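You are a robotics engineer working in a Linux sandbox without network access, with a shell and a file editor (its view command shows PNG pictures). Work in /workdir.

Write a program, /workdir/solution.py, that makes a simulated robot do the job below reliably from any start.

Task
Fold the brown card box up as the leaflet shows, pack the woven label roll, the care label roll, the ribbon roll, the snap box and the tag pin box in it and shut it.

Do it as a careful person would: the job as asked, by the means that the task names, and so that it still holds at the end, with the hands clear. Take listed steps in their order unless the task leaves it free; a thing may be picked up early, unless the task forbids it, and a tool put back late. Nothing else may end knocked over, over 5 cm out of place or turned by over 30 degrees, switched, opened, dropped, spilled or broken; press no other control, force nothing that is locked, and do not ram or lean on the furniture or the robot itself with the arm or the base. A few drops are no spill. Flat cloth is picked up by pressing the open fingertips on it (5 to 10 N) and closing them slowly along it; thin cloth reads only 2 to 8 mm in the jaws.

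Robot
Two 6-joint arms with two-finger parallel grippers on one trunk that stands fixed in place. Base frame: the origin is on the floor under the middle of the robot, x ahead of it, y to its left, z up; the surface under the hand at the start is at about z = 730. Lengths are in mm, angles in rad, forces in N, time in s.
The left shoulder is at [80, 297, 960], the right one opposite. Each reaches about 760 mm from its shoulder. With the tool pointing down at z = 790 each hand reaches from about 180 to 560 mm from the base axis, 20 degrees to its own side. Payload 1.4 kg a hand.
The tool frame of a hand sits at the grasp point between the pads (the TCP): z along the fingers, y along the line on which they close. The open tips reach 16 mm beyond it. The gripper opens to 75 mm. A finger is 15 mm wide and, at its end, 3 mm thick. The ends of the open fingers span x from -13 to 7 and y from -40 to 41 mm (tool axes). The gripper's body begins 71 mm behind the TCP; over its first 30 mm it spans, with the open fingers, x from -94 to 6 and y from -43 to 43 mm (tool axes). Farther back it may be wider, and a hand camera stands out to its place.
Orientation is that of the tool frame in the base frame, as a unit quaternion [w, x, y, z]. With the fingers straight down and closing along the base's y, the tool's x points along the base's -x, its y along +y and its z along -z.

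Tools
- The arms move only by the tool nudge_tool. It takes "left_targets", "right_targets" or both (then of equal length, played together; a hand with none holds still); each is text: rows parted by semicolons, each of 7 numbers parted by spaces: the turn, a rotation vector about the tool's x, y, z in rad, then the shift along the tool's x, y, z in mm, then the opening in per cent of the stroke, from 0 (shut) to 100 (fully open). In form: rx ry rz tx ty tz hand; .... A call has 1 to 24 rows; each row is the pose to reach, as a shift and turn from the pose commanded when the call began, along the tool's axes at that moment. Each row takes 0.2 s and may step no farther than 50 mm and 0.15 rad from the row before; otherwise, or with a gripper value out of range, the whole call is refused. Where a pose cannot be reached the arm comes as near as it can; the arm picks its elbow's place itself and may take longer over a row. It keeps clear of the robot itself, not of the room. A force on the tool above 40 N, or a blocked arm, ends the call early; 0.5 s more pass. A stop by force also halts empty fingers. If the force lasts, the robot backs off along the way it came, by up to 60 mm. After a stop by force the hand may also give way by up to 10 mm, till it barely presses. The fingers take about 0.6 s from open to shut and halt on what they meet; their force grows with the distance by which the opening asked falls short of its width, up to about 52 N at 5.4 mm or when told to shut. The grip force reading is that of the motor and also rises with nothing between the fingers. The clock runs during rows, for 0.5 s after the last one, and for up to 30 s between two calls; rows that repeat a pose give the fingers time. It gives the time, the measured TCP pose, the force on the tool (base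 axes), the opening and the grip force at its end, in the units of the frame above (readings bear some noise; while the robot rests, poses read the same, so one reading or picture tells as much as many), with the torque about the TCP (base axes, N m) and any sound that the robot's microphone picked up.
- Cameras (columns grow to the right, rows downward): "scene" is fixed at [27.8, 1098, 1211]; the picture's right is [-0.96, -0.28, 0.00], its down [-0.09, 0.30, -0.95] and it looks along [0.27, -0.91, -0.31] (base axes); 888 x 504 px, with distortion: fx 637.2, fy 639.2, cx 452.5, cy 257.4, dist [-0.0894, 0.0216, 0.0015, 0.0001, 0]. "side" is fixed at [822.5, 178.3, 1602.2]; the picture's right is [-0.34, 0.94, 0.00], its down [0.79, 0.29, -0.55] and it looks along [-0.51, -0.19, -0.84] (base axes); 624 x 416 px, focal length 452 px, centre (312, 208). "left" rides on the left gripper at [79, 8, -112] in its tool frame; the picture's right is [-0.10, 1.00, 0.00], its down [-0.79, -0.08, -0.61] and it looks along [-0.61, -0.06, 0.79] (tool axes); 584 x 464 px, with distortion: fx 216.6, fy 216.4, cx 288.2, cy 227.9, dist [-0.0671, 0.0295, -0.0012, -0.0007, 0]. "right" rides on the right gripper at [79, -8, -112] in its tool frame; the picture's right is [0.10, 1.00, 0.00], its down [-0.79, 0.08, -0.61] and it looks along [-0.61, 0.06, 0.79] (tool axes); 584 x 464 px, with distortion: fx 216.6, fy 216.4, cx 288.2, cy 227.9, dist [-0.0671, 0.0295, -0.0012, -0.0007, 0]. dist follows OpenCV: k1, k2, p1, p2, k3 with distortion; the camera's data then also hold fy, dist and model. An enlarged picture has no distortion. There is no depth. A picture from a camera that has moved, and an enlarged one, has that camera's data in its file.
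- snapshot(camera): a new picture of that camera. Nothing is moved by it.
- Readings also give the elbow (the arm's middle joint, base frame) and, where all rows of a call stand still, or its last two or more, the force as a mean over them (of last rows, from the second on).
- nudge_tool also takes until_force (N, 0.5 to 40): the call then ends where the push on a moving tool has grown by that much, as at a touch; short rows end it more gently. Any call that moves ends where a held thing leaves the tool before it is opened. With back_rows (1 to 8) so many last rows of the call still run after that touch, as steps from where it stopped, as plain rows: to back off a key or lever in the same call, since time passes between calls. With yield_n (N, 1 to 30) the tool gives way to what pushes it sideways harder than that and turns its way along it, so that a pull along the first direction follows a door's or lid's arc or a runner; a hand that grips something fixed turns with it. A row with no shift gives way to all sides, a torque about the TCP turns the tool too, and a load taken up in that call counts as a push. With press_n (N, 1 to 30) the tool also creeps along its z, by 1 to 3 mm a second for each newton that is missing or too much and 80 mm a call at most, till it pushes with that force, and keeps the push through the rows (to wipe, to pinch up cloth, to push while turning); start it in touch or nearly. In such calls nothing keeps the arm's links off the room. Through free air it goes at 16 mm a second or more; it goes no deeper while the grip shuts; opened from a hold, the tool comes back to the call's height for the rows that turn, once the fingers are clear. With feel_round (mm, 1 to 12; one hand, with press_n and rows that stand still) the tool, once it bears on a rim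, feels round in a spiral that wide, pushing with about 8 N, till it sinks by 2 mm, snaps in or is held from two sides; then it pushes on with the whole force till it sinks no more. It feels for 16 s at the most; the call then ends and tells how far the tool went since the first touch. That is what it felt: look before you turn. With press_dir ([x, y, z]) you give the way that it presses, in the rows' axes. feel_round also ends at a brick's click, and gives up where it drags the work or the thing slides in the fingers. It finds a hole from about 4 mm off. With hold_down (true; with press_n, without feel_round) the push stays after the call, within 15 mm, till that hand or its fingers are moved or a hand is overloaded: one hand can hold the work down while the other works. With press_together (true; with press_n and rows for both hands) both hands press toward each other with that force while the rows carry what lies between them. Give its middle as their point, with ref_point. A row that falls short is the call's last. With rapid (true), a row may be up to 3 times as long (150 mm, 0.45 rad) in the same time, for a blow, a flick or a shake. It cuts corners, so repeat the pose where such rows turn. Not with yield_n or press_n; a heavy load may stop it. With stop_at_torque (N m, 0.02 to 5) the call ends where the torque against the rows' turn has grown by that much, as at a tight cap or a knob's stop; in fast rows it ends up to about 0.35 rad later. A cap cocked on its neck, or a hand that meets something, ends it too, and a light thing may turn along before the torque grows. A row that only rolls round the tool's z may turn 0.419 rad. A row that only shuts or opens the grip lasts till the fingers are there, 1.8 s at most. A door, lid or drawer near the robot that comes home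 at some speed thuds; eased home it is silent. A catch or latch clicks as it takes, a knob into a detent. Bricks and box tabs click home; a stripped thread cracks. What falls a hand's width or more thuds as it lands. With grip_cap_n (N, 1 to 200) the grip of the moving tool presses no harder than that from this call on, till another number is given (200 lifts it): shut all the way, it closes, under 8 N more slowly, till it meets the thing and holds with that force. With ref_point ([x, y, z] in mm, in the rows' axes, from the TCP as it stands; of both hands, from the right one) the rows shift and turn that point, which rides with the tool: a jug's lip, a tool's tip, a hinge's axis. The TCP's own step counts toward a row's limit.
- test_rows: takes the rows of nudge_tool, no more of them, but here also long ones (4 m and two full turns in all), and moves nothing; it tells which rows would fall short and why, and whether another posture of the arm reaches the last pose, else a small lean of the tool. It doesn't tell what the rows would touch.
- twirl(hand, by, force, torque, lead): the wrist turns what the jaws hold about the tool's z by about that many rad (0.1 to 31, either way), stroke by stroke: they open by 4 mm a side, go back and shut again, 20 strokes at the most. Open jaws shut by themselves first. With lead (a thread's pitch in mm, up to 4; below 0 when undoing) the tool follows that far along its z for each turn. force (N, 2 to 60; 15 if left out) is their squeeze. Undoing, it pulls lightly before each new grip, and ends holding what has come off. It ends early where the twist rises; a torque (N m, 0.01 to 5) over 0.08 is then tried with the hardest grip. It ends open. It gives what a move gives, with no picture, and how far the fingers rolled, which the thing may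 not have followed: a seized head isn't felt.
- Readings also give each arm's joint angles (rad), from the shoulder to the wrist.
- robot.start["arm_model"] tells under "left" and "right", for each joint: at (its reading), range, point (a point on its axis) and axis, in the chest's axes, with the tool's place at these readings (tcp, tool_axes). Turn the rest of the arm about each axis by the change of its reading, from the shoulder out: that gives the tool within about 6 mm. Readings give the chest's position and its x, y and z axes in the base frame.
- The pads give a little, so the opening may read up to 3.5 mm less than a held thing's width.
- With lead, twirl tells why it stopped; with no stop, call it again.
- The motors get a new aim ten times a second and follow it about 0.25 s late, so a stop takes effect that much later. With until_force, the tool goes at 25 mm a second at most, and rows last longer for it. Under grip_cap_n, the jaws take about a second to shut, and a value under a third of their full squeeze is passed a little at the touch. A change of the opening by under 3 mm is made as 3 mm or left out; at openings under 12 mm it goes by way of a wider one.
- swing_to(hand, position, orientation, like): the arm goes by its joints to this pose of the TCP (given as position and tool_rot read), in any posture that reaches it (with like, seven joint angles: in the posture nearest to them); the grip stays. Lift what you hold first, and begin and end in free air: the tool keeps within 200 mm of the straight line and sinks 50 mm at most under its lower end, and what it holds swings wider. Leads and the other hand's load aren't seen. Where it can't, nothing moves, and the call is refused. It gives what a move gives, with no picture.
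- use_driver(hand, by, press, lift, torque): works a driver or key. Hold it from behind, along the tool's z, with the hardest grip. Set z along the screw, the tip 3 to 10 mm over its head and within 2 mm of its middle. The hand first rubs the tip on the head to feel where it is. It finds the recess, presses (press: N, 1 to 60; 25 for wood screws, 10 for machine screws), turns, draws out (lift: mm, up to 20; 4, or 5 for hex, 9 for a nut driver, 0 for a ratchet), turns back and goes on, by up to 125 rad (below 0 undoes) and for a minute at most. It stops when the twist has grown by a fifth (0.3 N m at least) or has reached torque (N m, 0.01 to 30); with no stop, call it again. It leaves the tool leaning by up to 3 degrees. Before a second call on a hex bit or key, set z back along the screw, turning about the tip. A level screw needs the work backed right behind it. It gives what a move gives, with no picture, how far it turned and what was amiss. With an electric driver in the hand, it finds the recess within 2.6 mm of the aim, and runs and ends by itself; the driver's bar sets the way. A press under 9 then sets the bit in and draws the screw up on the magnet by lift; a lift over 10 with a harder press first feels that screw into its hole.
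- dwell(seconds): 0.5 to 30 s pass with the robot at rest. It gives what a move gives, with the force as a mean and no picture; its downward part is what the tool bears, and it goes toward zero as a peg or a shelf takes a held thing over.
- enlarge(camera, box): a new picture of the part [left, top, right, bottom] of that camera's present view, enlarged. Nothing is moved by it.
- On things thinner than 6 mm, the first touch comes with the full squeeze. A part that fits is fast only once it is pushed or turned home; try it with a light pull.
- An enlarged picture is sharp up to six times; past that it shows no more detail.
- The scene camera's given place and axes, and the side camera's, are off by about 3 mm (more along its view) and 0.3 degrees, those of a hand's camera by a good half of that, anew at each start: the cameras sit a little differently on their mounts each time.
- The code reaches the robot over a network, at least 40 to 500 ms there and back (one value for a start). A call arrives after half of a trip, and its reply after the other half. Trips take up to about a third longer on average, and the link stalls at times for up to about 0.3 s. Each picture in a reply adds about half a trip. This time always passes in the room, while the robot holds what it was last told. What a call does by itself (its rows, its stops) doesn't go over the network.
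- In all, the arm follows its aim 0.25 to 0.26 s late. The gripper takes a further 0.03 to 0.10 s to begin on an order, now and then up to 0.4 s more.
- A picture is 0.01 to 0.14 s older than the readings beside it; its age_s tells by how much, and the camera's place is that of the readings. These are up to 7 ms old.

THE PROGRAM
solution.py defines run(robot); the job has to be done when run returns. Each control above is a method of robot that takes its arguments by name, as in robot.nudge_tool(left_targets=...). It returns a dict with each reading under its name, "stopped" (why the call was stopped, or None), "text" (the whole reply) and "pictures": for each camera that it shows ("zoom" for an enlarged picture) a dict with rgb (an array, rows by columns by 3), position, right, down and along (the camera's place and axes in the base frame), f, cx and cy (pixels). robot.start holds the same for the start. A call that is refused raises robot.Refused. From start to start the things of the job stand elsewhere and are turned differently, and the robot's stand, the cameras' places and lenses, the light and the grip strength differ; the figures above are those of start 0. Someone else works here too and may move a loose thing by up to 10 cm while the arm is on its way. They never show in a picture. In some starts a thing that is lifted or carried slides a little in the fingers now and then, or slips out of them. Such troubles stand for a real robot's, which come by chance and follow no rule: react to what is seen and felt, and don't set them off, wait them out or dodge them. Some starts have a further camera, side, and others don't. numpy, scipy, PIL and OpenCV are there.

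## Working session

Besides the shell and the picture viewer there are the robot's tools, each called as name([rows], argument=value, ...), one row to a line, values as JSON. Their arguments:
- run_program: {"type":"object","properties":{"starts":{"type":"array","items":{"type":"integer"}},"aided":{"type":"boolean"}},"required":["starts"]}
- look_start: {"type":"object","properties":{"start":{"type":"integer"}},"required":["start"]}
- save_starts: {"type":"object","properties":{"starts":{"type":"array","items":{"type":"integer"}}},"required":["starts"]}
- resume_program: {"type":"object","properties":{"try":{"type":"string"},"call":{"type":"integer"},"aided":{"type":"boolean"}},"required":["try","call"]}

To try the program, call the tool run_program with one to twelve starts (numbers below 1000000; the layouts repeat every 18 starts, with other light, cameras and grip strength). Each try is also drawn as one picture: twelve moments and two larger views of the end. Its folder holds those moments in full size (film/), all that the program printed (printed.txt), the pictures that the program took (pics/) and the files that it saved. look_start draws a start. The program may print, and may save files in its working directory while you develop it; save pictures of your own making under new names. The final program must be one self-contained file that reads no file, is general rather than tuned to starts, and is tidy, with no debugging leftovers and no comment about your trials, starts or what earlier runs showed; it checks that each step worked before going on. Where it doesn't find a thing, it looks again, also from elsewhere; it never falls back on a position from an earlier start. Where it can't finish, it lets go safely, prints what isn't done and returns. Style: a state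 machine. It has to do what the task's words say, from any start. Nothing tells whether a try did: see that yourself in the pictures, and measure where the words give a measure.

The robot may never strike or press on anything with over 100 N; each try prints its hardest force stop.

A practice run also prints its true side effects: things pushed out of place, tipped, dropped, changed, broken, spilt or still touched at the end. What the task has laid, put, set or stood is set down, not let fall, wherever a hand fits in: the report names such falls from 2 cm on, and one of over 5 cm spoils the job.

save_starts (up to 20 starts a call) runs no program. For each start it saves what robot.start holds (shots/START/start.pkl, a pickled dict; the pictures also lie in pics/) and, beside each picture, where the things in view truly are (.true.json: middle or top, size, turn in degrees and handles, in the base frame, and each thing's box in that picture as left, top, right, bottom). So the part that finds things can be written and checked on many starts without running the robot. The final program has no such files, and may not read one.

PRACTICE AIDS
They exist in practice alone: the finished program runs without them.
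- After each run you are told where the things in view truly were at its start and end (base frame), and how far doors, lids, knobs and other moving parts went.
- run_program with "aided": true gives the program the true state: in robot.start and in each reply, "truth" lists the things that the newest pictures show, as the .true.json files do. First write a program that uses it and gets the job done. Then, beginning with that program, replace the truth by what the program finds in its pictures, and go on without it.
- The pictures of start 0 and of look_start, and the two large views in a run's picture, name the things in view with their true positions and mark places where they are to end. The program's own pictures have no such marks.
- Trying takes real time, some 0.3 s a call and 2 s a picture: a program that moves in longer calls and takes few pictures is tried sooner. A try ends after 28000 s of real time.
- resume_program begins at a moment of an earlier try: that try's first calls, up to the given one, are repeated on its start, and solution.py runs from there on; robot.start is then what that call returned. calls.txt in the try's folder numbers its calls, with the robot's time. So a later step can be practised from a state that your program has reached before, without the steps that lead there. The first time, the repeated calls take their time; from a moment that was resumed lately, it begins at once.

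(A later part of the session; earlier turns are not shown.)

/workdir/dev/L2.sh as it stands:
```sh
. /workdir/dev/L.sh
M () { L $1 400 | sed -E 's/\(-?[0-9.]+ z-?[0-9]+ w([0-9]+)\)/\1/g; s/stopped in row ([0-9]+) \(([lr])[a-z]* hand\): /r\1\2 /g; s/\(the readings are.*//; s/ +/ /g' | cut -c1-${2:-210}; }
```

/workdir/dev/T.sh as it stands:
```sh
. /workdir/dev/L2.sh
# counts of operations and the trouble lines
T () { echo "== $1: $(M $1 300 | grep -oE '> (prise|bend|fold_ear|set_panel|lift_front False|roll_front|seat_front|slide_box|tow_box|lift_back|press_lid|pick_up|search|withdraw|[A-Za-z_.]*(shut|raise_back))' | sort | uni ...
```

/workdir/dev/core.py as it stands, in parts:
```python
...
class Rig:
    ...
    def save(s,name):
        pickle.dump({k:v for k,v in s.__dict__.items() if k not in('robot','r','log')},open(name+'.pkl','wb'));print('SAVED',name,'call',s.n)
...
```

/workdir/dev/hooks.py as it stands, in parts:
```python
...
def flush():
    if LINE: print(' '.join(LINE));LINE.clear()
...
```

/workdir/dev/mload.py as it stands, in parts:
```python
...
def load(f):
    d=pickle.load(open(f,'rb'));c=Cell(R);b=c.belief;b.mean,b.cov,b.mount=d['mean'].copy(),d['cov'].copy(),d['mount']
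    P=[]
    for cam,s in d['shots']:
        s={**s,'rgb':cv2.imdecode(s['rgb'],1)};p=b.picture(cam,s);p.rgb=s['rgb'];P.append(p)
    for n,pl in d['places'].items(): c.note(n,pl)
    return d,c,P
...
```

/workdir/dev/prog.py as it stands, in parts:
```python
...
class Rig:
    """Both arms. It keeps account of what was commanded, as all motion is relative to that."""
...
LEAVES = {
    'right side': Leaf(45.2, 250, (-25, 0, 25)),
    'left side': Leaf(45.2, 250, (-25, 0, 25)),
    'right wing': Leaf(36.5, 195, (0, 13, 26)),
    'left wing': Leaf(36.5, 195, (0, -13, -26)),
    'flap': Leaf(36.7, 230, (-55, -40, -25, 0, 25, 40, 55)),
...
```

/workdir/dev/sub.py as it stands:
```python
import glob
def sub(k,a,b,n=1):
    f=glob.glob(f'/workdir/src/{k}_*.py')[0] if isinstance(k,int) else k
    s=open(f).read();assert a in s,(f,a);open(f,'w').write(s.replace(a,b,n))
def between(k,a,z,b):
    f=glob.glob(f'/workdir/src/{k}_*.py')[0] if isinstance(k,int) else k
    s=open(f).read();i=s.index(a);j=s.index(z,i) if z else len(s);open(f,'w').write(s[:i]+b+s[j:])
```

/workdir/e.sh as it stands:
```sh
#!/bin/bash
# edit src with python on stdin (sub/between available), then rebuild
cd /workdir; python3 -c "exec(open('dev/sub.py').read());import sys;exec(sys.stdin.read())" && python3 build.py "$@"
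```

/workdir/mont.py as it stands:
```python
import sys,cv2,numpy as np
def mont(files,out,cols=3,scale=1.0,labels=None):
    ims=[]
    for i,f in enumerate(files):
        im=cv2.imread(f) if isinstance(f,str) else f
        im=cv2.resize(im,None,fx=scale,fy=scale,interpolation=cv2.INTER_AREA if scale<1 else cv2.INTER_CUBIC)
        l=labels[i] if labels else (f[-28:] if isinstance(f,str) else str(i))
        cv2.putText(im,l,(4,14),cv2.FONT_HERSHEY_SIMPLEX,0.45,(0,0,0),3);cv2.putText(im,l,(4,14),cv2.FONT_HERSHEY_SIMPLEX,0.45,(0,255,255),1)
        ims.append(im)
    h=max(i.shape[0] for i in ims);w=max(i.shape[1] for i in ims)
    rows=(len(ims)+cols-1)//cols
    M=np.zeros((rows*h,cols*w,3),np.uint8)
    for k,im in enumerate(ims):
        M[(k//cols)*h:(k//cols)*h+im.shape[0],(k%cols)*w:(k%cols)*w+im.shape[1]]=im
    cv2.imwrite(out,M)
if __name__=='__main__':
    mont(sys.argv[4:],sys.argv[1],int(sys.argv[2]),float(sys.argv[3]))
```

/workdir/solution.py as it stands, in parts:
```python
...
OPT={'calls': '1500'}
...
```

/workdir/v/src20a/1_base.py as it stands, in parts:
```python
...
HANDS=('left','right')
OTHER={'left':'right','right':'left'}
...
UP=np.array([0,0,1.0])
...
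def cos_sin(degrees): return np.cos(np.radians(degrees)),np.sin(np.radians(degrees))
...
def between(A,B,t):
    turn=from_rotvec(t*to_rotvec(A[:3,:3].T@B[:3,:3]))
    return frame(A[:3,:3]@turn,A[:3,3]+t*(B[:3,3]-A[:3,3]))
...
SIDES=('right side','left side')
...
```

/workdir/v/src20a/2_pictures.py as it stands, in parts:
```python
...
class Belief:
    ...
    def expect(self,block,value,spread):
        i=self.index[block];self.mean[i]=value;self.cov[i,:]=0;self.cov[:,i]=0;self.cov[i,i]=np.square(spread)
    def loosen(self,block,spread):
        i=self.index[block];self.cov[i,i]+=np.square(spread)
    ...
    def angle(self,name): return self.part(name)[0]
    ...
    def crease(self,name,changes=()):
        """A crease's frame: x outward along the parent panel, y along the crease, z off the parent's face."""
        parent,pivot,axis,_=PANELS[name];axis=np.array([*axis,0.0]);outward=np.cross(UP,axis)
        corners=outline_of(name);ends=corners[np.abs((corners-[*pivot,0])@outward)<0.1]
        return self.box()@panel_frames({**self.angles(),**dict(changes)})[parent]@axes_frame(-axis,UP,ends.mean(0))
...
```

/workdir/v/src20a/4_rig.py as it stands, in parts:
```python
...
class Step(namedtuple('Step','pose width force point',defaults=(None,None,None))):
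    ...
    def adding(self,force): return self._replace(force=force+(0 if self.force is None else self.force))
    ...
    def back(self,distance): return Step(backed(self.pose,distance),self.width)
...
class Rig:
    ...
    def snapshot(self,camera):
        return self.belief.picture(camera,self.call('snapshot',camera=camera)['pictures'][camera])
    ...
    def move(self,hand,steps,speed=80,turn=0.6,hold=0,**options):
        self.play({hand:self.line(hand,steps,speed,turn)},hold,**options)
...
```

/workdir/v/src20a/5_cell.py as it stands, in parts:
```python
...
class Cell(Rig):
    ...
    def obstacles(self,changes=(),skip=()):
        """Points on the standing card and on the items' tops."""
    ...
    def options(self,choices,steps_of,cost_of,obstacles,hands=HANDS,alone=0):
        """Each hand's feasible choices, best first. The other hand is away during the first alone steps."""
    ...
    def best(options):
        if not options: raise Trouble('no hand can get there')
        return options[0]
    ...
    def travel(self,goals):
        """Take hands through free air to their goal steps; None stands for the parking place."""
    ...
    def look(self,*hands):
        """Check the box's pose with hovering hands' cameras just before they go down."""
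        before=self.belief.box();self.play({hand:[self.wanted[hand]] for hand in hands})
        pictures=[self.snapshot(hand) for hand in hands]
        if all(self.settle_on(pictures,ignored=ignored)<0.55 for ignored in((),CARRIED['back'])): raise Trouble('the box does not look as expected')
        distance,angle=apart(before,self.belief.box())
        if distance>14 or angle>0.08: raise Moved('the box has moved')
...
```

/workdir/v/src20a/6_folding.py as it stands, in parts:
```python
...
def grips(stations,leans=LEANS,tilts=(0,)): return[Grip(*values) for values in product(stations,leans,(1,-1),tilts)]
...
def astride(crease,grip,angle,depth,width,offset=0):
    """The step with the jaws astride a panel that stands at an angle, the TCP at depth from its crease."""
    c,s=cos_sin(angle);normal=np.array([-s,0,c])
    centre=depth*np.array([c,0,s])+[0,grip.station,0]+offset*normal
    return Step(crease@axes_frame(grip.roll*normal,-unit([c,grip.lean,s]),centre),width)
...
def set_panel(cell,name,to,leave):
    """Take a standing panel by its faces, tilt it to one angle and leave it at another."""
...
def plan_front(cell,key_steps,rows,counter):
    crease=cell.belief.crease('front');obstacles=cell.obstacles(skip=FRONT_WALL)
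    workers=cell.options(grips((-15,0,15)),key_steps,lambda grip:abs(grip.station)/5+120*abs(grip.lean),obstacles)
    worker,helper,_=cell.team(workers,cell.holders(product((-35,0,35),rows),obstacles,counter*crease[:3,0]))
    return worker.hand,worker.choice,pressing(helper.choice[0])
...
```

```bash
cd /workdir; ./e.sh dev resume=/workdir/runs/152_start113/s0270.pkl until=front trace=ls,lfe,lbe low=130 cam=side <<'EOF'
between(6,'def set_panel(','def plan_front(','''def set_panel(cell,name,to,leave):
    """Take a standing panel by its faces, tilt it to one angle and leave it at another.

    The jaws come down square to the parent panel, and open the wider the more the panel leans.
    """
    belief=cell.belief;crease=belief.crease(name);depth=LEAVES[name].depth-19
    leans_by=np.clip(LEAVES[name].depth*cos_sin(belief.angle(name))[0],-36,36)
    def entry(grip): return astride(crease,grip,90,depth,38+abs(leans_by),-leans_by/2)
    def key_steps(grip): return[entry(grip),astride(crease,grip,to,depth,3),entry(grip).back(60)]
    choices=grips(LEAVES[name].stations,(-0.5,-0.25,0,0.25,0.5));obstacles=cell.obstacles(skip=[name])
    plan=cell.best(cell.options(choices,key_steps,lambda grip:30*grip.lean**2+abs(grip.station)/10,obstacles))
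    hand,grip=plan.hand,plan.choice
    cell.travel({hand:entry(grip).back(60),OTHER[hand]:None})
    if name in SIDES: cell.look(hand);crease=belief.crease(name)
    def at(angle,width,down=0): return astride(crease,grip,angle,depth,width).adding(-down*(name in SIDES)*UP)
    cell.move(hand,[entry(grip)],hold=1)
    cell.move(hand,[entry(grip)._replace(width=0)]*2+[at(90,0,1)]*2+[at(to,0,2)]*3,150,grip_cap_n=20)
    cell.move(hand,[at(leave,0,1)]*2+[at(leave,30)]*3+[at(leave,30).back(60)],100)
    belief.expect(name,leave-2,3);belief.loosen('box',[6,6,0.03])
''')
EOF
git diff --stat 2>/dev/null | tail -1; cat dev/dry.py | head -40
```

```text
3621 lines; long: []
"""python3 dev/dry.py N...: kinematic dry run of dev/prog.py with perfect sight"""
import sys,pickle,json,glob,traceback,time
exec(compile(open('/workdir/dev/prog.py').read(),'/workdir/dev/prog.py','exec'));exec(open('/workdir/dev/hooks.py').read())
def things(n):
    return{t['name']:t for f in sorted(glob.glob(f'/workdir/shots/{n}/pics/*.true.json')) for t in json.load(open(f))['things']}
class Fake:
    class Refused(Exception): pass
    def __init__(s,n):
        s.n=n;s.start=pickle.load(open(f'/workdir/shots/{n}/start.pkl','rb'));s.things=things(n);s.rows=s.calls=s.pics=0
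        s.items={k:frame(rot_z(np.radians(t['yaw'])),[*t['centre'][:2],TABLE]) for k,t in s.things.items() if k in ITEMS}
def call(s,name,**a):
    f=s.robot;f.calls+=1;r=dict(s.reply,stopped=None,text='')
    for h in HANDS:
        if h+'_targets' in a: f.rows+=a[h+'_targets'].count(';')/(1+(OTHER[h]+'_targets' in a))+1
        q=s.wanted[h].q;T=forward(h,q);w=s.wanted[h].width
        r.update({h+'_position':T[:3,3],h+'_tool_rot':np.roll(Rotation.from_matrix(T[:3,:3]).as_quat(),1),h+'_joint angles':np.insert(q,2,0),h+'_gripper_width':w or 58})
    if a.get('grip_cap_n')==55: s.clicks=2
    s.reply=r;return r
Rig.call=call
class P:
    joints=None;camera='scene';reported=frame(p=[400,0,1000])
def snapshot(s,c): s.robot.pics+=1;p=P();p.camera=c;return p
Rig.snapshot=snapshot
Belief.fit=Belief.align=lambda *a,**k:1
Belief.locate=lambda s,*a:(np.r_[F.things['brown card box']['centre'][:2],np.radians(F.things['brown card box']['yaw'])],1)
Cell.measure=lambda *a:True
is_held=lambda *a:True
find_table_edge=lambda *a:min(a[2],[232,226,243,242,238,228,234,238,224,243,284,225,290,222,240,292,242,224][F.n%18])
def spot_items(cell,p,names,*a): return{n:(1.3,F.items[n]) for n in names}
around(None,'set_down',lambda r,cell,*a:F.items.update(cell.places()))
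around(None,'draw_nearer',lambda r,cell,*a:F.items.update(cell.places()))
def fresh(n):
    global F;F=Fake(n);return Job(F)
if __name__=='__main__':
    for n in map(int,sys.argv[1:]):
        t=time.time();j=fresh(n)
        try: j.run()
        except GiveUp as e: flush();print('GIVEUP',e)
        except Exception: flush();print(''.join(traceback.format_exc().splitlines(True)[-8:]))
        flush();print(f'== {n}: calls {F.calls} rows {F.rows:.0f} pics {F.pics} cpu {time.time()-t:.0f} edge {j.cell.near_edge:.0f}')
```

resume_program(try="152_start113", call=270, aided=true)

```text
start 113: the program ran to its end; ended at 590 s after 15 calls; force stops 0; side effects: none; picture: runs/153_start113/film.png
truly, at the start (base frame, mm): brown card box middle [327.0, 156.0, 731.0], turned 165.0 degrees; woven label roll middle [448.0, -174.0, 739.0], turned -93.0 degrees; brown card box inside top [327.0, 154.0, 733.0], turned 165.0 degrees; care label roll middle [504.0, -13.0, 740.0], turned 75.0 degrees; ribbon roll middle [549.0, 77.0, 738.0], turned 100.0 degrees; snap box middle [524.0, 168.0, 740.0], turned 53.0 degrees; tag pin box middle [537.0, 280.0, 740.0], turned 174.0 degrees; brown card box lid middle [283.0, -12.0, 731.0], turned to -0.0 degrees (shut 90.0, open 0.0); brown card box lid flap middle [263.0, -89.0, 731.0], turned to 0.0 degrees (shut 90.0, open 0.0); brown card box left lid wing middle [387.0, -42.0, 731.0], turned to 0.0 degrees (shut 90.0, open 0.0); brown card box right lid wing middle [177.0, 13.0, 731.0], turned to 0.0 degrees (shut 90.0, open 0.0); brown card box back wall middle [304.0, 70.0, 731.0], turned to -0.0 degrees (shut 90.0, open 0.0); brown card box left back ear middle [420.0, 40.0, 731.0], turned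 to 0.0 degrees (shut 90.0, open 0.0); brown card box right back ear middle [189.0, 100.0, 731.0], turned to 0.0 degrees (shut 90.0, open 0.0); brown card box front wall middle [350.0, 242.0, 731.0], turned to -0.0 degrees (shut 90.0, open 0.0); brown card box wall top middle [356.0, 267.0, 731.0], turned to -0.0 degrees (shut 90.0, open 0.0)
truly, at the end (base frame, mm): brown card box middle [405.0, 43.0, 732.0], turned -178.0 degrees; woven label roll middle [321.0, -361.0, 739.0], turned -94.0 degrees; brown card box inside top [405.0, 41.0, 733.0], turned -178.0 degrees; care label roll middle [384.0, -312.0, 740.0], turned 45.0 degrees; ribbon roll middle [569.0, -250.0, 738.0], turned 69.0 degrees; snap box middle [490.0, -300.0, 740.0], turned 0.0 degrees; tag pin box middle [537.0, 280.0, 740.0], turned 174.0 degrees; brown card box left back ear middle [481.0, -17.0, 756.0], turned to 88.6 degrees (shut 90.0, open 0.0); brown card box left front ear middle [473.0, 111.0, 757.0], turned to 87.2 degrees (shut 90.0, open 0.0); brown card box back wall middle [409.0, -46.0, 732.0], turned to -0.1 degrees (shut 90.0, open 0.0); brown card box inner wall middle [399.0, 184.0, 732.0], turned to 0.1 degrees (shut 90.0, open 0.0); brown card box lid middle [412.0, -130.0, 732.0], turned to 0.1 degrees (shut 90.0, open 0.0); brown card box wall top middle [400.0, 158.0, 732.0], turned to -0.1 degrees (shut 90.0, open 0.0); brown card box left lid wing middle [521.0, -128.0, 732.0], turned to 0.3 degrees (shut 90.0, open 0.0); brown card box front wall middle [401.0, 132.0, 732.0], turned to 0.6 degrees (shut 90.0, open 0.0); brown card box left side middle [504.0, 47.0, 754.0], turned to 84.2 degrees (shut 90.0, open 0.0)
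truly, parts that move: brown card box lid turns from 90 (shut) to 0 (open) degrees: -0 at the start, -0.3 to 2.3 on the way, 0.1 at the end; brown card box lid flap turns from 90 (shut) to 0 (open) degrees: 0 at the start, 0 to 0.2 on the way, 0.2 at the end; brown card box left lid wing turns from 90 (shut) to 0 (open) degrees: 0 at the start, 0 to 0.4 on the way, 0.3 at the end; brown card box right lid wing turns from 90 (shut) to 0 (open) degrees: 0 at the start, 0 to 0.3 on the way, 0.3 at the end; brown card box back wall turns from 90 (shut) to 0 (open) degrees: -0 at the start, -1.6 to 6.4 on the way, -0.1 at the end; brown card box left back ear turns from 90 (shut) to 0 (open) degrees: 0 at the start, -10.5 to 157.6 on the way, 88.6 at the end; brown card box right back ear turns from 90 (shut) to 0 (open) degrees: 0 at the start, -78.8 to 170.5 on the way, 94.9 at the end; brown card box front wall turns from 90 (shut) to 0 (open) degrees: -0 at the start, -0.1 to 0.7 on the way, 0.6 at the end
```

```bash
cd /workdir; cut -c1-220 runs/153_start113/printed.txt | head -20; python3 build.py dev resume=/workdir/runs/152_start120/s0304.pkl until=front trace=ls,lfe,lbe low=130 cam=side
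```

```text
[270]
> set_panel left side 95 L s25 (0,0.25,-1,0)
   271 ls=71 lfe=87 lbe=89 | l -101,-13,66 want -104,-11,69 w52 g0 F0,0,0 m6,-3,0
   273 ls=71 lfe=87 lbe=89 | l -102,-12,66 want -104,-11,69 w52 g0 F0,0,0 m5,-2,0
LOOK@275 0.993 (0.993) [-9.  -5.6 -0.7]
   276 ls=71 lfe=87 lbe=89 | l -99,2,9 want -104,4,11 w52 g0 F0,0,0 m0,0,2
   278 ls=92 lfe=87 lbe=89 | l -86,1,8 want -96,4,11 w2 g20 F0,0,-2 m-4,3,1
   280 ls=84 lfe=87 lbe=89 | l -101,-8,74 want -96,-11,69 w30 g0 F0,0,0 m-1,1,-2
  @285  1.00 398,38,182 [-7.1 -4.5 -0.3] ls=85/84
[285]
[285]
stopped at 285
                                                                                                                                                                                                                            
3621 lines; long: []
```

resume_program(try="152_start120", call=304, aided=true)

```text
start 120: the program ran to its end; ended at 544 s after 15 calls; force stops 1, the hardest at 40 N; side effects: none; picture: runs/154_start120/film.png
truly, at the start (base frame, mm): brown card box middle [439.0, -25.0, 731.0], turned -158.0 degrees; woven label roll middle [709.0, -210.0, 739.0], turned -125.0 degrees; brown card box inside top [440.0, -27.0, 733.0], turned -158.0 degrees; care label roll middle [714.0, -290.0, 740.0], turned -98.0 degrees; ribbon roll middle [704.0, -82.0, 738.0], turned 87.0 degrees; snap box middle [688.0, 78.0, 740.0], turned -137.0 degrees; tag pin box middle [585.0, 214.0, 740.0], turned 155.0 degrees; brown card box right back ear middle [361.0, -152.0, 731.0], turned to 0.0 degrees (shut 90.0, open 0.0); brown card box right lid wing middle [403.0, -229.0, 731.0], turned to 0.0 degrees (shut 90.0, open 0.0); spare label bundle middle [385.0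, 472.0, 742.0], turned -84.0 degrees; brown card box right side middle [328.0, -70.0, 731.0], turned to 0.0 degrees (shut 90.0, open 0.0); brown card box lid middle [503.0, -186.0, 731.0], turned to -0.0 degrees (shut 90.0, open 0.0); brown card box back wall middle [472.0, -108.0, 731.0], turned to -0.0 degrees (shut 90.0, open 0.0); small square tray middle [420.0, 360.0, 741.0], turned -90.0 degrees; thread reel middle [465.0, 470.0, 757.0], turned 90.0 degrees; brown card box lid flap middle [533.0, -260.0, 731.0], turned to 0.0 degrees (shut 90.0, open 0.0)
truly, at the end (base frame, mm): brown card box middle [408.0, 31.0, 732.0], turned 180.0 degrees; woven label roll middle [709.0, -210.0, 739.0], turned -125.0 degrees; brown card box inside top [408.0, 30.0, 733.0], turned 180.0 degrees; care label roll middle [714.0, -290.0, 740.0], turned -98.0 degrees; ribbon roll middle [704.0, -82.0, 738.0], turned 87.0 degrees; snap box middle [688.0, 78.0, 740.0], turned -137.0 degrees; tag pin box middle [585.0, 214.0, 740.0], turned 155.0 degrees; brown card box left front ear middle [477.0, 93.0, 755.0], turned to 91.4 degrees (shut 90.0, open 0.0); brown card box left back ear middle [480.0, -32.0, 755.0], turned to 92.0 degrees (shut 90.0, open 0.0); brown card box back wall middle [407.0, -58.0, 732.0], turned to -0.2 degrees (shut 90.0, open 0.0); brown card box lid middle [407.0, -142.0, 732.0], turned to 0.1 degrees (shut 90.0, open 0.0); brown card box left lid wing middle [515.0, -146.0, 732.0], turned to 0.5 degrees (shut 90.0, open 0.0); brown card box wall top middle [409.0, 146.0, 732.0], turned to -0.2 degrees (shut 90.0, open 0.0); brown card box inner wall middle [409.0, 172.0, 732.0], turned to 0.2 degrees (shut 90.0, open 0.0); brown card box left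 side middle [505.0, 30.0, 754.0], turned to 87.8 degrees (shut 90.0, open 0.0); brown card box front wall middle [409.0, 120.0, 732.0], turned to 0.1 degrees (shut 90.0, open 0.0)
truly, parts that move: brown card box right back ear turns from 90 (shut) to 0 (open) degrees: 0 at the start, -28.4 to 165 on the way, 88.5 at the end; brown card box right lid wing turns from 90 (shut) to 0 (open) degrees: 0 at the start, 0 to 0.3 on the way, 0.3 at the end; brown card box right side turns from 90 (shut) to 0 (open) degrees: 0 at the start, 0 to 149.7 on the way, 84.1 at the end; brown card box lid turns from 90 (shut) to 0 (open) degrees: -0 at the start, -0.4 to 2.4 on the way, 0.1 at the end; brown card box back wall turns from 90 (shut) to 0 (open) degrees: -0 at the start, -1.2 to 4.6 on the way, -0.2 at the end; brown card box lid flap turns from 90 (shut) to 0 (open) degrees: 0 at the start, 0 to 0.2 on the way, 0.2 at the end; brown card box left front ear turns from 90 (shut) to 0 (open) degrees: -0 at the start, -31 to 168.2 on the way, 91.4 at the end; brown card box wall top turns from 90 (shut) to 0 (open) degrees: -0 at the start, -0.2 to 0.9 on the way, -0.2 at the end
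```

```bash
cd /workdir; cut -c1-220 runs/154_start120/printed.txt | head -20
```

```text
[304]
> set_panel left side 95 L s25 (0,0.25,-1,0)
   305 ls=72 lfe=91 lbe=92 | l -102,-11,65 want -103,-11,69 w51 g0 F0,0,0 m4,-3,-0
   307 ls=72 lfe=91 lbe=92 | l -105,-8,67 want -103,-11,69 w51 g0 F0,0,0 m5,-2,0
LOOK@309 1 (1) [-6.9  1.8  1.1]
   310 ls=72 lfe=91 lbe=92 | l -102,4,7 want -103,4,10 w51 g0 F0,0,0 m3,-2,1
   312 ls=92 lfe=91 lbe=92 | l -88,1,8 want -95,4,10 w2 g24 F0,0,-2 m-5,1,2
   314 ls=88 lfe=91 lbe=92 | l -102,-8,74 want -96,-11,69 w30 g0 F0,0,0 m1,0,-1
  @319  1.00 404,37,-179 [-4.3  6.4  1.1] ls=88/88
[319]
[319]
stopped at 319
                                                                                                                                                                                                                            
```

```bash
cd /workdir; cat > dev/x_text3.py <<'EOF'
_c3=Rig.call
def _call3(s,name,**a):
    r=_c3(s,name,**a)
    if name=='nudge_tool' and COUNT[0]>=int(OPT.get('from',0)):
        flush();print('#',COUNT[0],[ (h,r[h+'_contact_force'],r[h+'_joint angles']) for h in HANDS]);
        if r['stopped']: print(r['text'][:900]);print({k:v for k,v in a.items()})
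    return r
Rig.call=_call3
EOF
python3 build.py dev resume=/workdir/runs/152_start120/s0222.pkl calls=226 extra=x_text3.py from=226; grep -h "STOP@" runs/152_*/printed.txt | grep -o "> [a-z_]* [a-z ]*.*STOP@[0-9]* r[0-9]*[lr] the force" | sed -E 's/LOOK@[0-9]+ [0-9.]+ \([^)]*\)//' | cut -c1-200; grep -H "passed its limit" runs/14[2-9]_*/printed.txt runs/152_*/printed.txt | cut -c1-170
```

```text
3621 lines; long: []
runs/143_start212/printed.txt:ears: stopped: stopped in row 3 (left hand): the force on the tool passed its limit at 40 N (the readings are from after the stop); the comm
runs/152_start115/printed.txt:ears: stopped: stopped in row 3 (left hand): the force on the tool passed its limit at 40 N (the readings are from after the stop); the comm
runs/152_start120/printed.txt:ears: stopped: stopped in row 3 (left hand): the force on the tool passed its limit at 40 N (the readings are from after the stop); the comm
runs/152_start121/printed.txt:ears: stopped: stopped in row 5 (left hand): the force on the tool passed its limit at 40 N (the readings are from after the stop); the comm
```

resume_program(try="152_start120", call=222, aided=true)

```text
start 120: the program ran to its end; ended at 406 s after 15 calls; force stops 0; side effects: none; picture: runs/155_start120/film.png
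truly, at the start (base frame, mm): brown card box middle [439.0, -25.0, 731.0], turned -158.0 degrees; woven label roll middle [709.0, -210.0, 739.0], turned -125.0 degrees; brown card box inside top [440.0, -27.0, 733.0], turned -158.0 degrees; care label roll middle [714.0, -290.0, 740.0], turned -98.0 degrees; ribbon roll middle [704.0, -82.0, 738.0], turned 87.0 degrees; snap box middle [688.0, 78.0, 740.0], turned -137.0 degrees; tag pin box middle [585.0, 214.0, 740.0], turned 155.0 degrees; brown card box right back ear middle [361.0, -152.0, 731.0], turned to 0.0 degrees (shut 90.0, open 0.0); brown card box right lid wing middle [403.0, -229.0, 731.0], turned to 0.0 degrees (shut 90.0, open 0.0); spare label bundle middle [385.0, 472.0, 742.0], turned -84.0 degrees; brown card box right side middle [328.0, -70.0, 731.0], turned to 0.0 degrees (shut 90.0, open 0.0); brown card box lid middle [503.0, -186.0, 731.0], turned to -0.0 degrees (shut 90.0, open 0.0); brown card box back wall middle [472.0, -108.0, 731.0], turned to -0.0 degrees (shut 90.0, open 0.0); small square tray middle [420.0, 360.0, 741.0], turned -90.0 degrees; thread reel middle [465.0, 470.0, 757.0], turned 90.0 degrees; brown card box lid flap middle [533.0, -260.0, 731.0], turned to 0.0 degrees (shut 90.0, open 0.0)
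truly, at the end (base frame, mm): brown card box middle [375.0, 54.0, 732.0], turned -171.0 degrees; woven label roll middle [709.0, -210.0, 739.0], turned -125.0 degrees; brown card box inside top [376.0, 52.0, 733.0], turned -171.0 degrees; care label roll middle [714.0, -290.0, 740.0], turned -98.0 degrees; ribbon roll middle [704.0, -82.0, 738.0], turned 87.0 degrees; snap box middle [688.0, 78.0, 740.0], turned -137.0 degrees; tag pin box middle [585.0, 214.0, 740.0], turned 155.0 degrees; brown card box left front ear middle [441.0, 129.0, 762.0], turned to 88.7 degrees (shut 90.0, open 0.0); brown card box left back ear middle [464.0, 2.0, 761.0], turned to 86.4 degrees (shut 90.0, open 0.0); brown card box back wall middle [389.0, -34.0, 732.0], turned to -0.1 degrees (shut 90.0, open 0.0); brown card box lid middle [402.0, -117.0, 731.0], turned to 0.1 degrees (shut 90.0, open 0.0); brown card box right back ear middle [309.0, -21.0, 760.0], turned to 88.7 degrees (shut 90.0, open 0.0); brown card box inner wall middle [354.0, 193.0, 732.0], turned to 0.1 degrees (shut 90.0, open 0.0); brown card box wall top middle [358.0, 167.0, 732.0], turned to 0.6 degrees (shut 90.0, open 0.0); brown card box left lid wing middle [510.0, -103.0, 732.0], turned to 0.5 degrees (shut 90.0, open 0.0); brown card box left side middle [477.0, 70.0, 753.0], turned to 72.7 degrees (shut 90.0, open 0.0)
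truly, parts that move: brown card box right back ear turns from 90 (shut) to 0 (open) degrees: 0 at the start, -28.4 to 165 on the way, 88.7 at the end; brown card box right lid wing turns from 90 (shut) to 0 (open) degrees: 0 at the start, 0 to 0.3 on the way, 0.3 at the end; brown card box right side turns from 90 (shut) to 0 (open) degrees: 0 at the start, 0 to 149.7 on the way, 75.6 at the end; brown card box lid turns from 90 (shut) to 0 (open) degrees: -0 at the start, -0.4 to 2.1 on the way, 0.1 at the end; brown card box back wall turns from 90 (shut) to 0 (open) degrees: -0 at the start, -1.2 to 4.6 on the way, -0.1 at the end; brown card box lid flap turns from 90 (shut) to 0 (open) degrees: 0 at the start, 0 to 0.1 on the way, 0.1 at the end; brown card box left front ear turns from 90 (shut) to 0 (open) degrees: -0 at the start, -31 to 163.8 on the way, 88.7 at the end; brown card box wall top turns from 90 (shut) to 0 (open) degrees: -0 at the start, -0.1 to 0.9 on the way, 0.6 at the end
```

```bash
cd /workdir; cut -c1-1800 runs/155_start120/printed.txt | head -30
```

```text
[222]
> fold_ear left front ear 158 L s25 (R,0.4,11.5) R s25 ([397 -89 749 z 0.0 0.0],0) gap50
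# 226 [('left', [-0.3, -0.7, 1.4], [0.209, 1.075, 0.0, 1.129, 0.899, 1.391, 0.136]), ('right', [0.0, -0.3, 22.4], [0.536, 0.932, 0.0, 1.428, 0.831, 1.56, -0.051])]
# 227 [('left', [2.8, 0.7, -1.5], [0.325, 0.606, 0.0, 1.862, 0.417, 1.396, 1.047]), ('right', [0.6, 1.3, 23.0], [0.536, 0.932, 0.0, 1.429, 0.829, 1.56, -0.051])]
# 228 [('left', [3.3, -0.5, -0.9], [0.326, 0.606, 0.0, 1.868, 0.417, 1.417, 1.063]), ('right', [-1.6, -0.1, 23.5], [0.536, 0.932, 0.0, 1.429, 0.829, 1.56, -0.051])]
# 229 [('left', [-4.4, 2.3, 1.3], [0.389, 0.695, 0.0, 1.84, 0.34, 1.518, 1.518]), ('right', [-1.2, 0.4, 23.1], [0.536, 0.932, 0.0, 1.429, 0.829, 1.56, -0.051])]
# 230 [('left', [-3.6, 2.6, 1.7], [0.391, 0.698, 0.0, 1.833, 0.34, 1.518, 1.534]), ('right', [-1.0, 0.3, 23.7], [0.536, 0.932, 0.0, 1.429, 0.829, 1.56, -0.051])]
# 231 [('left', [-3.5, 2.5, 1.6], [0.393, 0.698, 0.0, 1.831, 0.339, 1.518, 1.534]), ('right', [-0.4, -0.4, 22.1], [0.536, 0.932, 0.0, 1.429, 0.829, 1.56, -0.051])]
# 232 [('left', [-0.8, -0.6, -2.2], [0.229, 0.595, 0.0, 1.682, 0.717, 1.391, 0.646]), ('right', [0.1, 0.5, 22.7], [0.536, 0.93, 0.0, 1.429, 0.829, 1.562, -0.051])]
# 233 [('left', [-0.9, -0.1, -1.5], [0.229, 0.593, 0.0, 1.677, 0.731, 1.388, 0.646]), ('right', [0.0, -0.6, -1.6], [0.536, 0.805, 0.0, 1.36, 1.004, 1.56, -0.052])]
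# 234 [('left', [-4.7, 1.9, -0.5], [0.265, 0.707, 0.0, 1.141, 1.262, 1.557, 0.232]), ('right', [-5.5, -2.7, 0.0], [0.527, 0.84, 0.0, 0.897, 1.333, 1.606, 0.473])]
# 235 [('left', [-6.3, 1.4, -1.2], [0.267, 0.719, 0.0, 1.131, 1.299, 1.567, 0.213]), ('right', [-5.0, -2.6, -1.4], [0.527, 0.85, 0.0, 0.885, 1.363, 1.609, 0.499])]
  @237  1.00 370,56,-170 [-5.4  1.9  1.3] ls=73/73 lfe=88/89 lbe=86/86
[237]
stopped at 237
                                                                                                                                                                                                                                                                                                                                                                                                                                                                                                                                                                                                                                                                                                                                                                                                                                                                                                                                                                                                                                                                                                                                                                                                                                                                                                                                                                                                                                                                                                                                                                                                                                                                                                                                                                                                                                                                        
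```

```bash
cd /workdir; grep -h "passed its limit" runs/143_start212/printed.txt runs/152_start115/printed.txt runs/152_start120/printed.txt | cut -c1-700; . dev/T.sh; M runs/152_start115 260 | grep -B2 -A2 "the force" | cut -c1-220; sed -n 222,232p runs/152_start120/calls.txt; sed -n 222,232p runs/155_start120/calls.txt; grep -l "passed its limit" runs/1[2-5]*/printed.txt; python3 - <<'EOF'
import numpy as np
np.set_printoptions(precision=2,suppress=True,linewidth=200)
o=np.load('/workdir/runs/152_start120/offs.npy')
print(o[(o[:,0]>=222)&(o[:,0]<=229)])
EOF
```

```text
ears: stopped: stopped in row 3 (left hand): the force on the tool passed its limit at 40 N (the readings are from after the stop); the commanded pose is now the measured one
ears: stopped: stopped in row 3 (left hand): the force on the tool passed its limit at 40 N (the readings are from after the stop); the commanded pose is now the measured one
ears: stopped: stopped in row 3 (left hand): the force on the tool passed its limit at 40 N (the readings are from after the stop); the commanded pose is now the measured one
[204]> fold_ear left back ear 161 R s25 (R,0.8,12.3) L s25 gap31 369,48,-172 ls=74/75 lfe=-16/-15 lbe=86/85
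[219]> fold_ear right back ear 161 R s25 (R,0,26.6) L s25 gap33 369,48,-172 rs=85 rfe=-40 rbe=90/90
[234]> fold_ear left front ear 158 L s23 (R,0.4,11.6) R s25 gap47 STOP@239 r3l the force 
ears: stopped: r3l the force on the tool passed its limit at 40 N 
> withdraw 369,48,-172 ls=78/78 lfe=-14/-14 lbe=85/85
[248]> fold_ear left back ear 161 R s22 (R,0.4,13) L s25 gap41 369,49,-172 ls=76/77 lfe=-14/-14 lbe=92/92
222 382.8 s snapshot
223 390.8 s nudge_tool
224 391.7 s nudge_tool
225 391.7 s snapshot
226 394.7 s nudge_tool
227 395.7 s nudge_tool
228 396.8 s nudge_tool
229 399.6 s nudge_tool
230 402.4 s nudge_tool
231 403.1 s swing_to
232 403.9 s swing_to
222 382.8 s snapshot
223 386.9 s nudge_tool
224 387.6 s nudge_tool
225 387.7 s snapshot
226 390.7 s nudge_tool
227 394.1 s nudge_tool
228 395.1 s nudge_tool
229 397.0 s nudge_tool
230 397.8 s nudge_tool
231 398.7 s nudge_tool
232 401.5 s nudge_tool
runs/126_start37/printed.txt
runs/126_start44/printed.txt
runs/126_start46/printed.txt
runs/127_start71/printed.txt
runs/128_start66/printed.txt
runs/131_start62/printed.txt
runs/131_start63/printed.txt
runs/140_start102/printed.txt
runs/140_start103/printed.txt
runs/140_start109/printed.txt
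runs/140_start110/printed.txt
runs/143_start212/printed.txt
runs/152_start115/printed.txt
runs/152_start120/printed.txt
runs/152_start121/printed.txt
[[226.     0.     0.01   0.1    0.05  -0.14   0.02  -0.01  54.47   0.02  -0.7   -0.1   22.8    0.     0.   -22.  ]]
```

```bash
cd /workdir; cat > solution.py <<'EOF'
import numpy as np
from PIL import Image
def run(robot):
    s=robot.start
    print(s['text'][:1500])
    for cam in('left','right','side','scene'):
        try: r=robot.snapshot(camera=cam)
        except Exception as e: print(e);continue
        Image.fromarray(r['pictures'][cam]['rgb']).save(cam+'_x.png')
    r=robot.enlarge(camera='scene',box=[330,230,570,410]);Image.fromarray(r['pictures']['zoom']['rgb']).save('zs.png')
    try:
        r=robot.enlarge(camera='side',box=[200,130,400,280]);Image.fromarray(r['pictures']['zoom']['rgb']).save('zd.png')
    except Exception as e: print(e)
EOF
```

```text
(no output)
```

resume_program(try="152_start120", call=227, aided=true)

```text
start 120: the program ran to its end; ended at 397 s after 6 calls; force stops 1, the hardest at 40 N; side effects: trims box lid is still touched; picture: runs/156_start120/film.png
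truly, at the start (base frame, mm): brown card box middle [439.0, -25.0, 731.0], turned -158.0 degrees; woven label roll middle [709.0, -210.0, 739.0], turned -125.0 degrees; brown card box inside top [440.0, -27.0, 733.0], turned -158.0 degrees; care label roll middle [714.0, -290.0, 740.0], turned -98.0 degrees; ribbon roll middle [704.0, -82.0, 738.0], turned 87.0 degrees; snap box middle [688.0, 78.0, 740.0], turned -137.0 degrees; tag pin box middle [585.0, 214.0, 740.0], turned 155.0 degrees; brown card box right back ear middle [361.0, -152.0, 731.0], turned to 0.0 degrees (shut 90.0, open 0.0); brown card box right lid wing middle [403.0, -229.0, 731.0], turned to 0.0 degrees (shut 90.0, open 0.0); spare label bundle middle [385.0, 472.0, 742.0], turned -84.0 degrees; brown card box right side middle [328.0, -70.0, 731.0], turned to 0.0 degrees (shut 90.0, open 0.0); brown card box lid middle [503.0, -186.0, 731.0], turned to -0.0 degrees (shut 90.0, open 0.0); brown card box back wall middle [472.0, -108.0, 731.0], turned to -0.0 degrees (shut 90.0, open 0.0); small square tray middle [420.0, 360.0, 741.0], turned -90.0 degrees; thread reel middle [465.0, 470.0, 757.0], turned 90.0 degrees; brown card box lid flap middle [533.0, -260.0, 731.0], turned to 0.0 degrees (shut 90.0, open 0.0)
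truly, at the end (base frame, mm): brown card box middle [375.0, 54.0, 732.0], turned -171.0 degrees; woven label roll middle [709.0, -210.0, 739.0], turned -125.0 degrees; brown card box inside top [376.0, 52.0, 733.0], turned -171.0 degrees; care label roll middle [714.0, -290.0, 740.0], turned -98.0 degrees; ribbon roll middle [704.0, -82.0, 738.0], turned 87.0 degrees; snap box middle [688.0, 78.0, 740.0], turned -137.0 degrees; tag pin box middle [585.0, 214.0, 740.0], turned 155.0 degrees; brown card box left front ear middle [469.0, 161.0, 751.0], turned to -13.3 degrees (shut 90.0, open 0.0); brown card box lid middle [402.0, -117.0, 731.0], turned to 0.1 degrees (shut 90.0, open 0.0); brown card box back wall middle [389.0, -34.0, 732.0], turned to -0.1 degrees (shut 90.0, open 0.0); brown card box lid flap middle [415.0, -196.0, 732.0], turned to 0.1 degrees (shut 90.0, open 0.0); brown card box right lid wing middle [295.0, -137.0, 732.0], turned to 0.3 degrees (shut 90.0, open 0.0); brown card box left side middle [477.0, 70.0, 753.0], turned to 73.8 degrees (shut 90.0, open 0.0); brown card box left lid wing middle [510.0, -103.0, 732.0], turned to 0.5 degrees (shut 90.0, open 0.0); brown card box right back ear middle [309.0, -21.0, 760.0], turned to 88.8 degrees (shut 90.0, open 0.0); brown card box left back ear middle [463.0, 2.0, 760.0], turned to 86.4 degrees (shut 90.0, open 0.0)
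truly, parts that move: brown card box right back ear turns from 90 (shut) to 0 (open) degrees: 0 at the start, 0 to 88.8 on the way, 88.8 at the end; brown card box right lid wing turns from 90 (shut) to 0 (open) degrees: 0 at the start, 0 to 0.3 on the way, 0.3 at the end; brown card box right side turns from 90 (shut) to 0 (open) degrees: 0 at the start, 0 to 0 on the way, 0 at the end; brown card box lid turns from 90 (shut) to 0 (open) degrees: -0 at the start, -0 to 0.1 on the way, 0.1 at the end; brown card box back wall turns from 90 (shut) to 0 (open) degrees: -0 at the start, -0.1 to -0 on the way, -0.1 at the end; brown card box lid flap turns from 90 (shut) to 0 (open) degrees: 0 at the start, 0 to 0.1 on the way, 0.1 at the end; brown card box wall top turns from 90 (shut) to 0 (open) degrees: 0.6 at the start, 0.6 to 0.6 on the way, 0.6 at the end; brown card box left front ear turns from 90 (shut) to 0 (open) degrees: -13.8 at the start, -13.8 to -13.3 on the way, -13.3 at the end
t: 395.7
left_position: [481.4, 173.8, 746.7]
left_tool_rot: [-0.015, 0.035, 0.995, -0.088]
left_contact_force: [-2.7, 0.3, -0.3]
left_ft_torque: [0.01, 0.03, -0.01]
left_gripper_width: 0.0
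left_grip_force: 0.1
left_joint angles: [0.209, 1.068, 0.0, 1.166, 0.906, 1.391, 0.14]
left_elbow: [306.0, 248.1, 1087.0]
right_position: [397.8, -99.4, 749.3]
right_tool_rot: [-0.025, -0.288, 0.957, 0.003]
right_contact_force: [-0.1, -0.4, 4.2]
right_ft_torque: [0.02, -0.05, 0.0]
right_gripper_width: 0.0
right_grip_force: 0.4
right_joint angles: [0.534, 0.932, 0.0, 1.421, 0.836, 1.553, -0.051]
right_elbow: [259.9, -181.8, 1117.3]
left joints allow a turn about the tool's z of: [2.269, -1.92]
chest position: [-0.0, -0.1, 960.1]
chest axes: [[1.0, 0.0, 0.0001], [0.0, 1.0, 0.0], [-0.0001, 0.0, 1.0]]
stops so far: 1, the hardest at 40 N
stopped in row 3 (left hand): the force on the tool passed its limit at 40 N (the readings are from after the stop); the commanded pose is now the measured one
```

```bash
cd /workdir; cut -c1-600 runs/156_start120/printed.txt | head -30; cd runs/156_start120; ls *.png; python3 /workdir/mont.py m.png 2 1.0 left_x.png right_x.png zs.png $(ls zd.png 2>/dev/null)
```

```text
t: 395.7
left_position: [481.4, 173.8, 746.7]
left_tool_rot: [-0.015, 0.035, 0.995, -0.088]
left_contact_force: [-2.7, 0.3, -0.3]
left_ft_torque: [0.01, 0.03, -0.01]
left_gripper_width: 0.0
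left_grip_force: 0.1
left_joint angles: [0.209, 1.068, 0.0, 1.166, 0.906, 1.391, 0.14]
left_elbow: [306.0, 248.1, 1087.0]
right_position: [397.8, -99.4, 749.3]
right_tool_rot: [-0.025, -0.288, 0.957, 0.003]
right_contact_force: [-0.1, -0.4, 4.2]
right_ft_torque: [0.02, -0.05, 0.0]
right_gripper_width: 0.0
right_grip_force: 0.4
right_joint angles: [0.534, 0.932, 0.0, 1.421, 0.836, 1.553, -0.051]
right_elbow: [259.9, -181.8, 1117.3]
left joints allow a turn about the tool's z of: [2.269, -1.92]
chest position: [-0.0, -0.1, 960.1]
chest axes: [[1.0, 0.0, 0.0001], [0.0, 1.0, 0.0], [-0.0001, 0.0, 1.0]]
stops so far: 1, the hardest at 40 N
stopped in row 3 (left hand): the force on the tool passed its limit at 40 N (the readings are from after the stop); the commanded pose is now the measured one
film.png
left_x.png
right_x.png
scene_x.png
side_x.png
zd.png
zs.png
```

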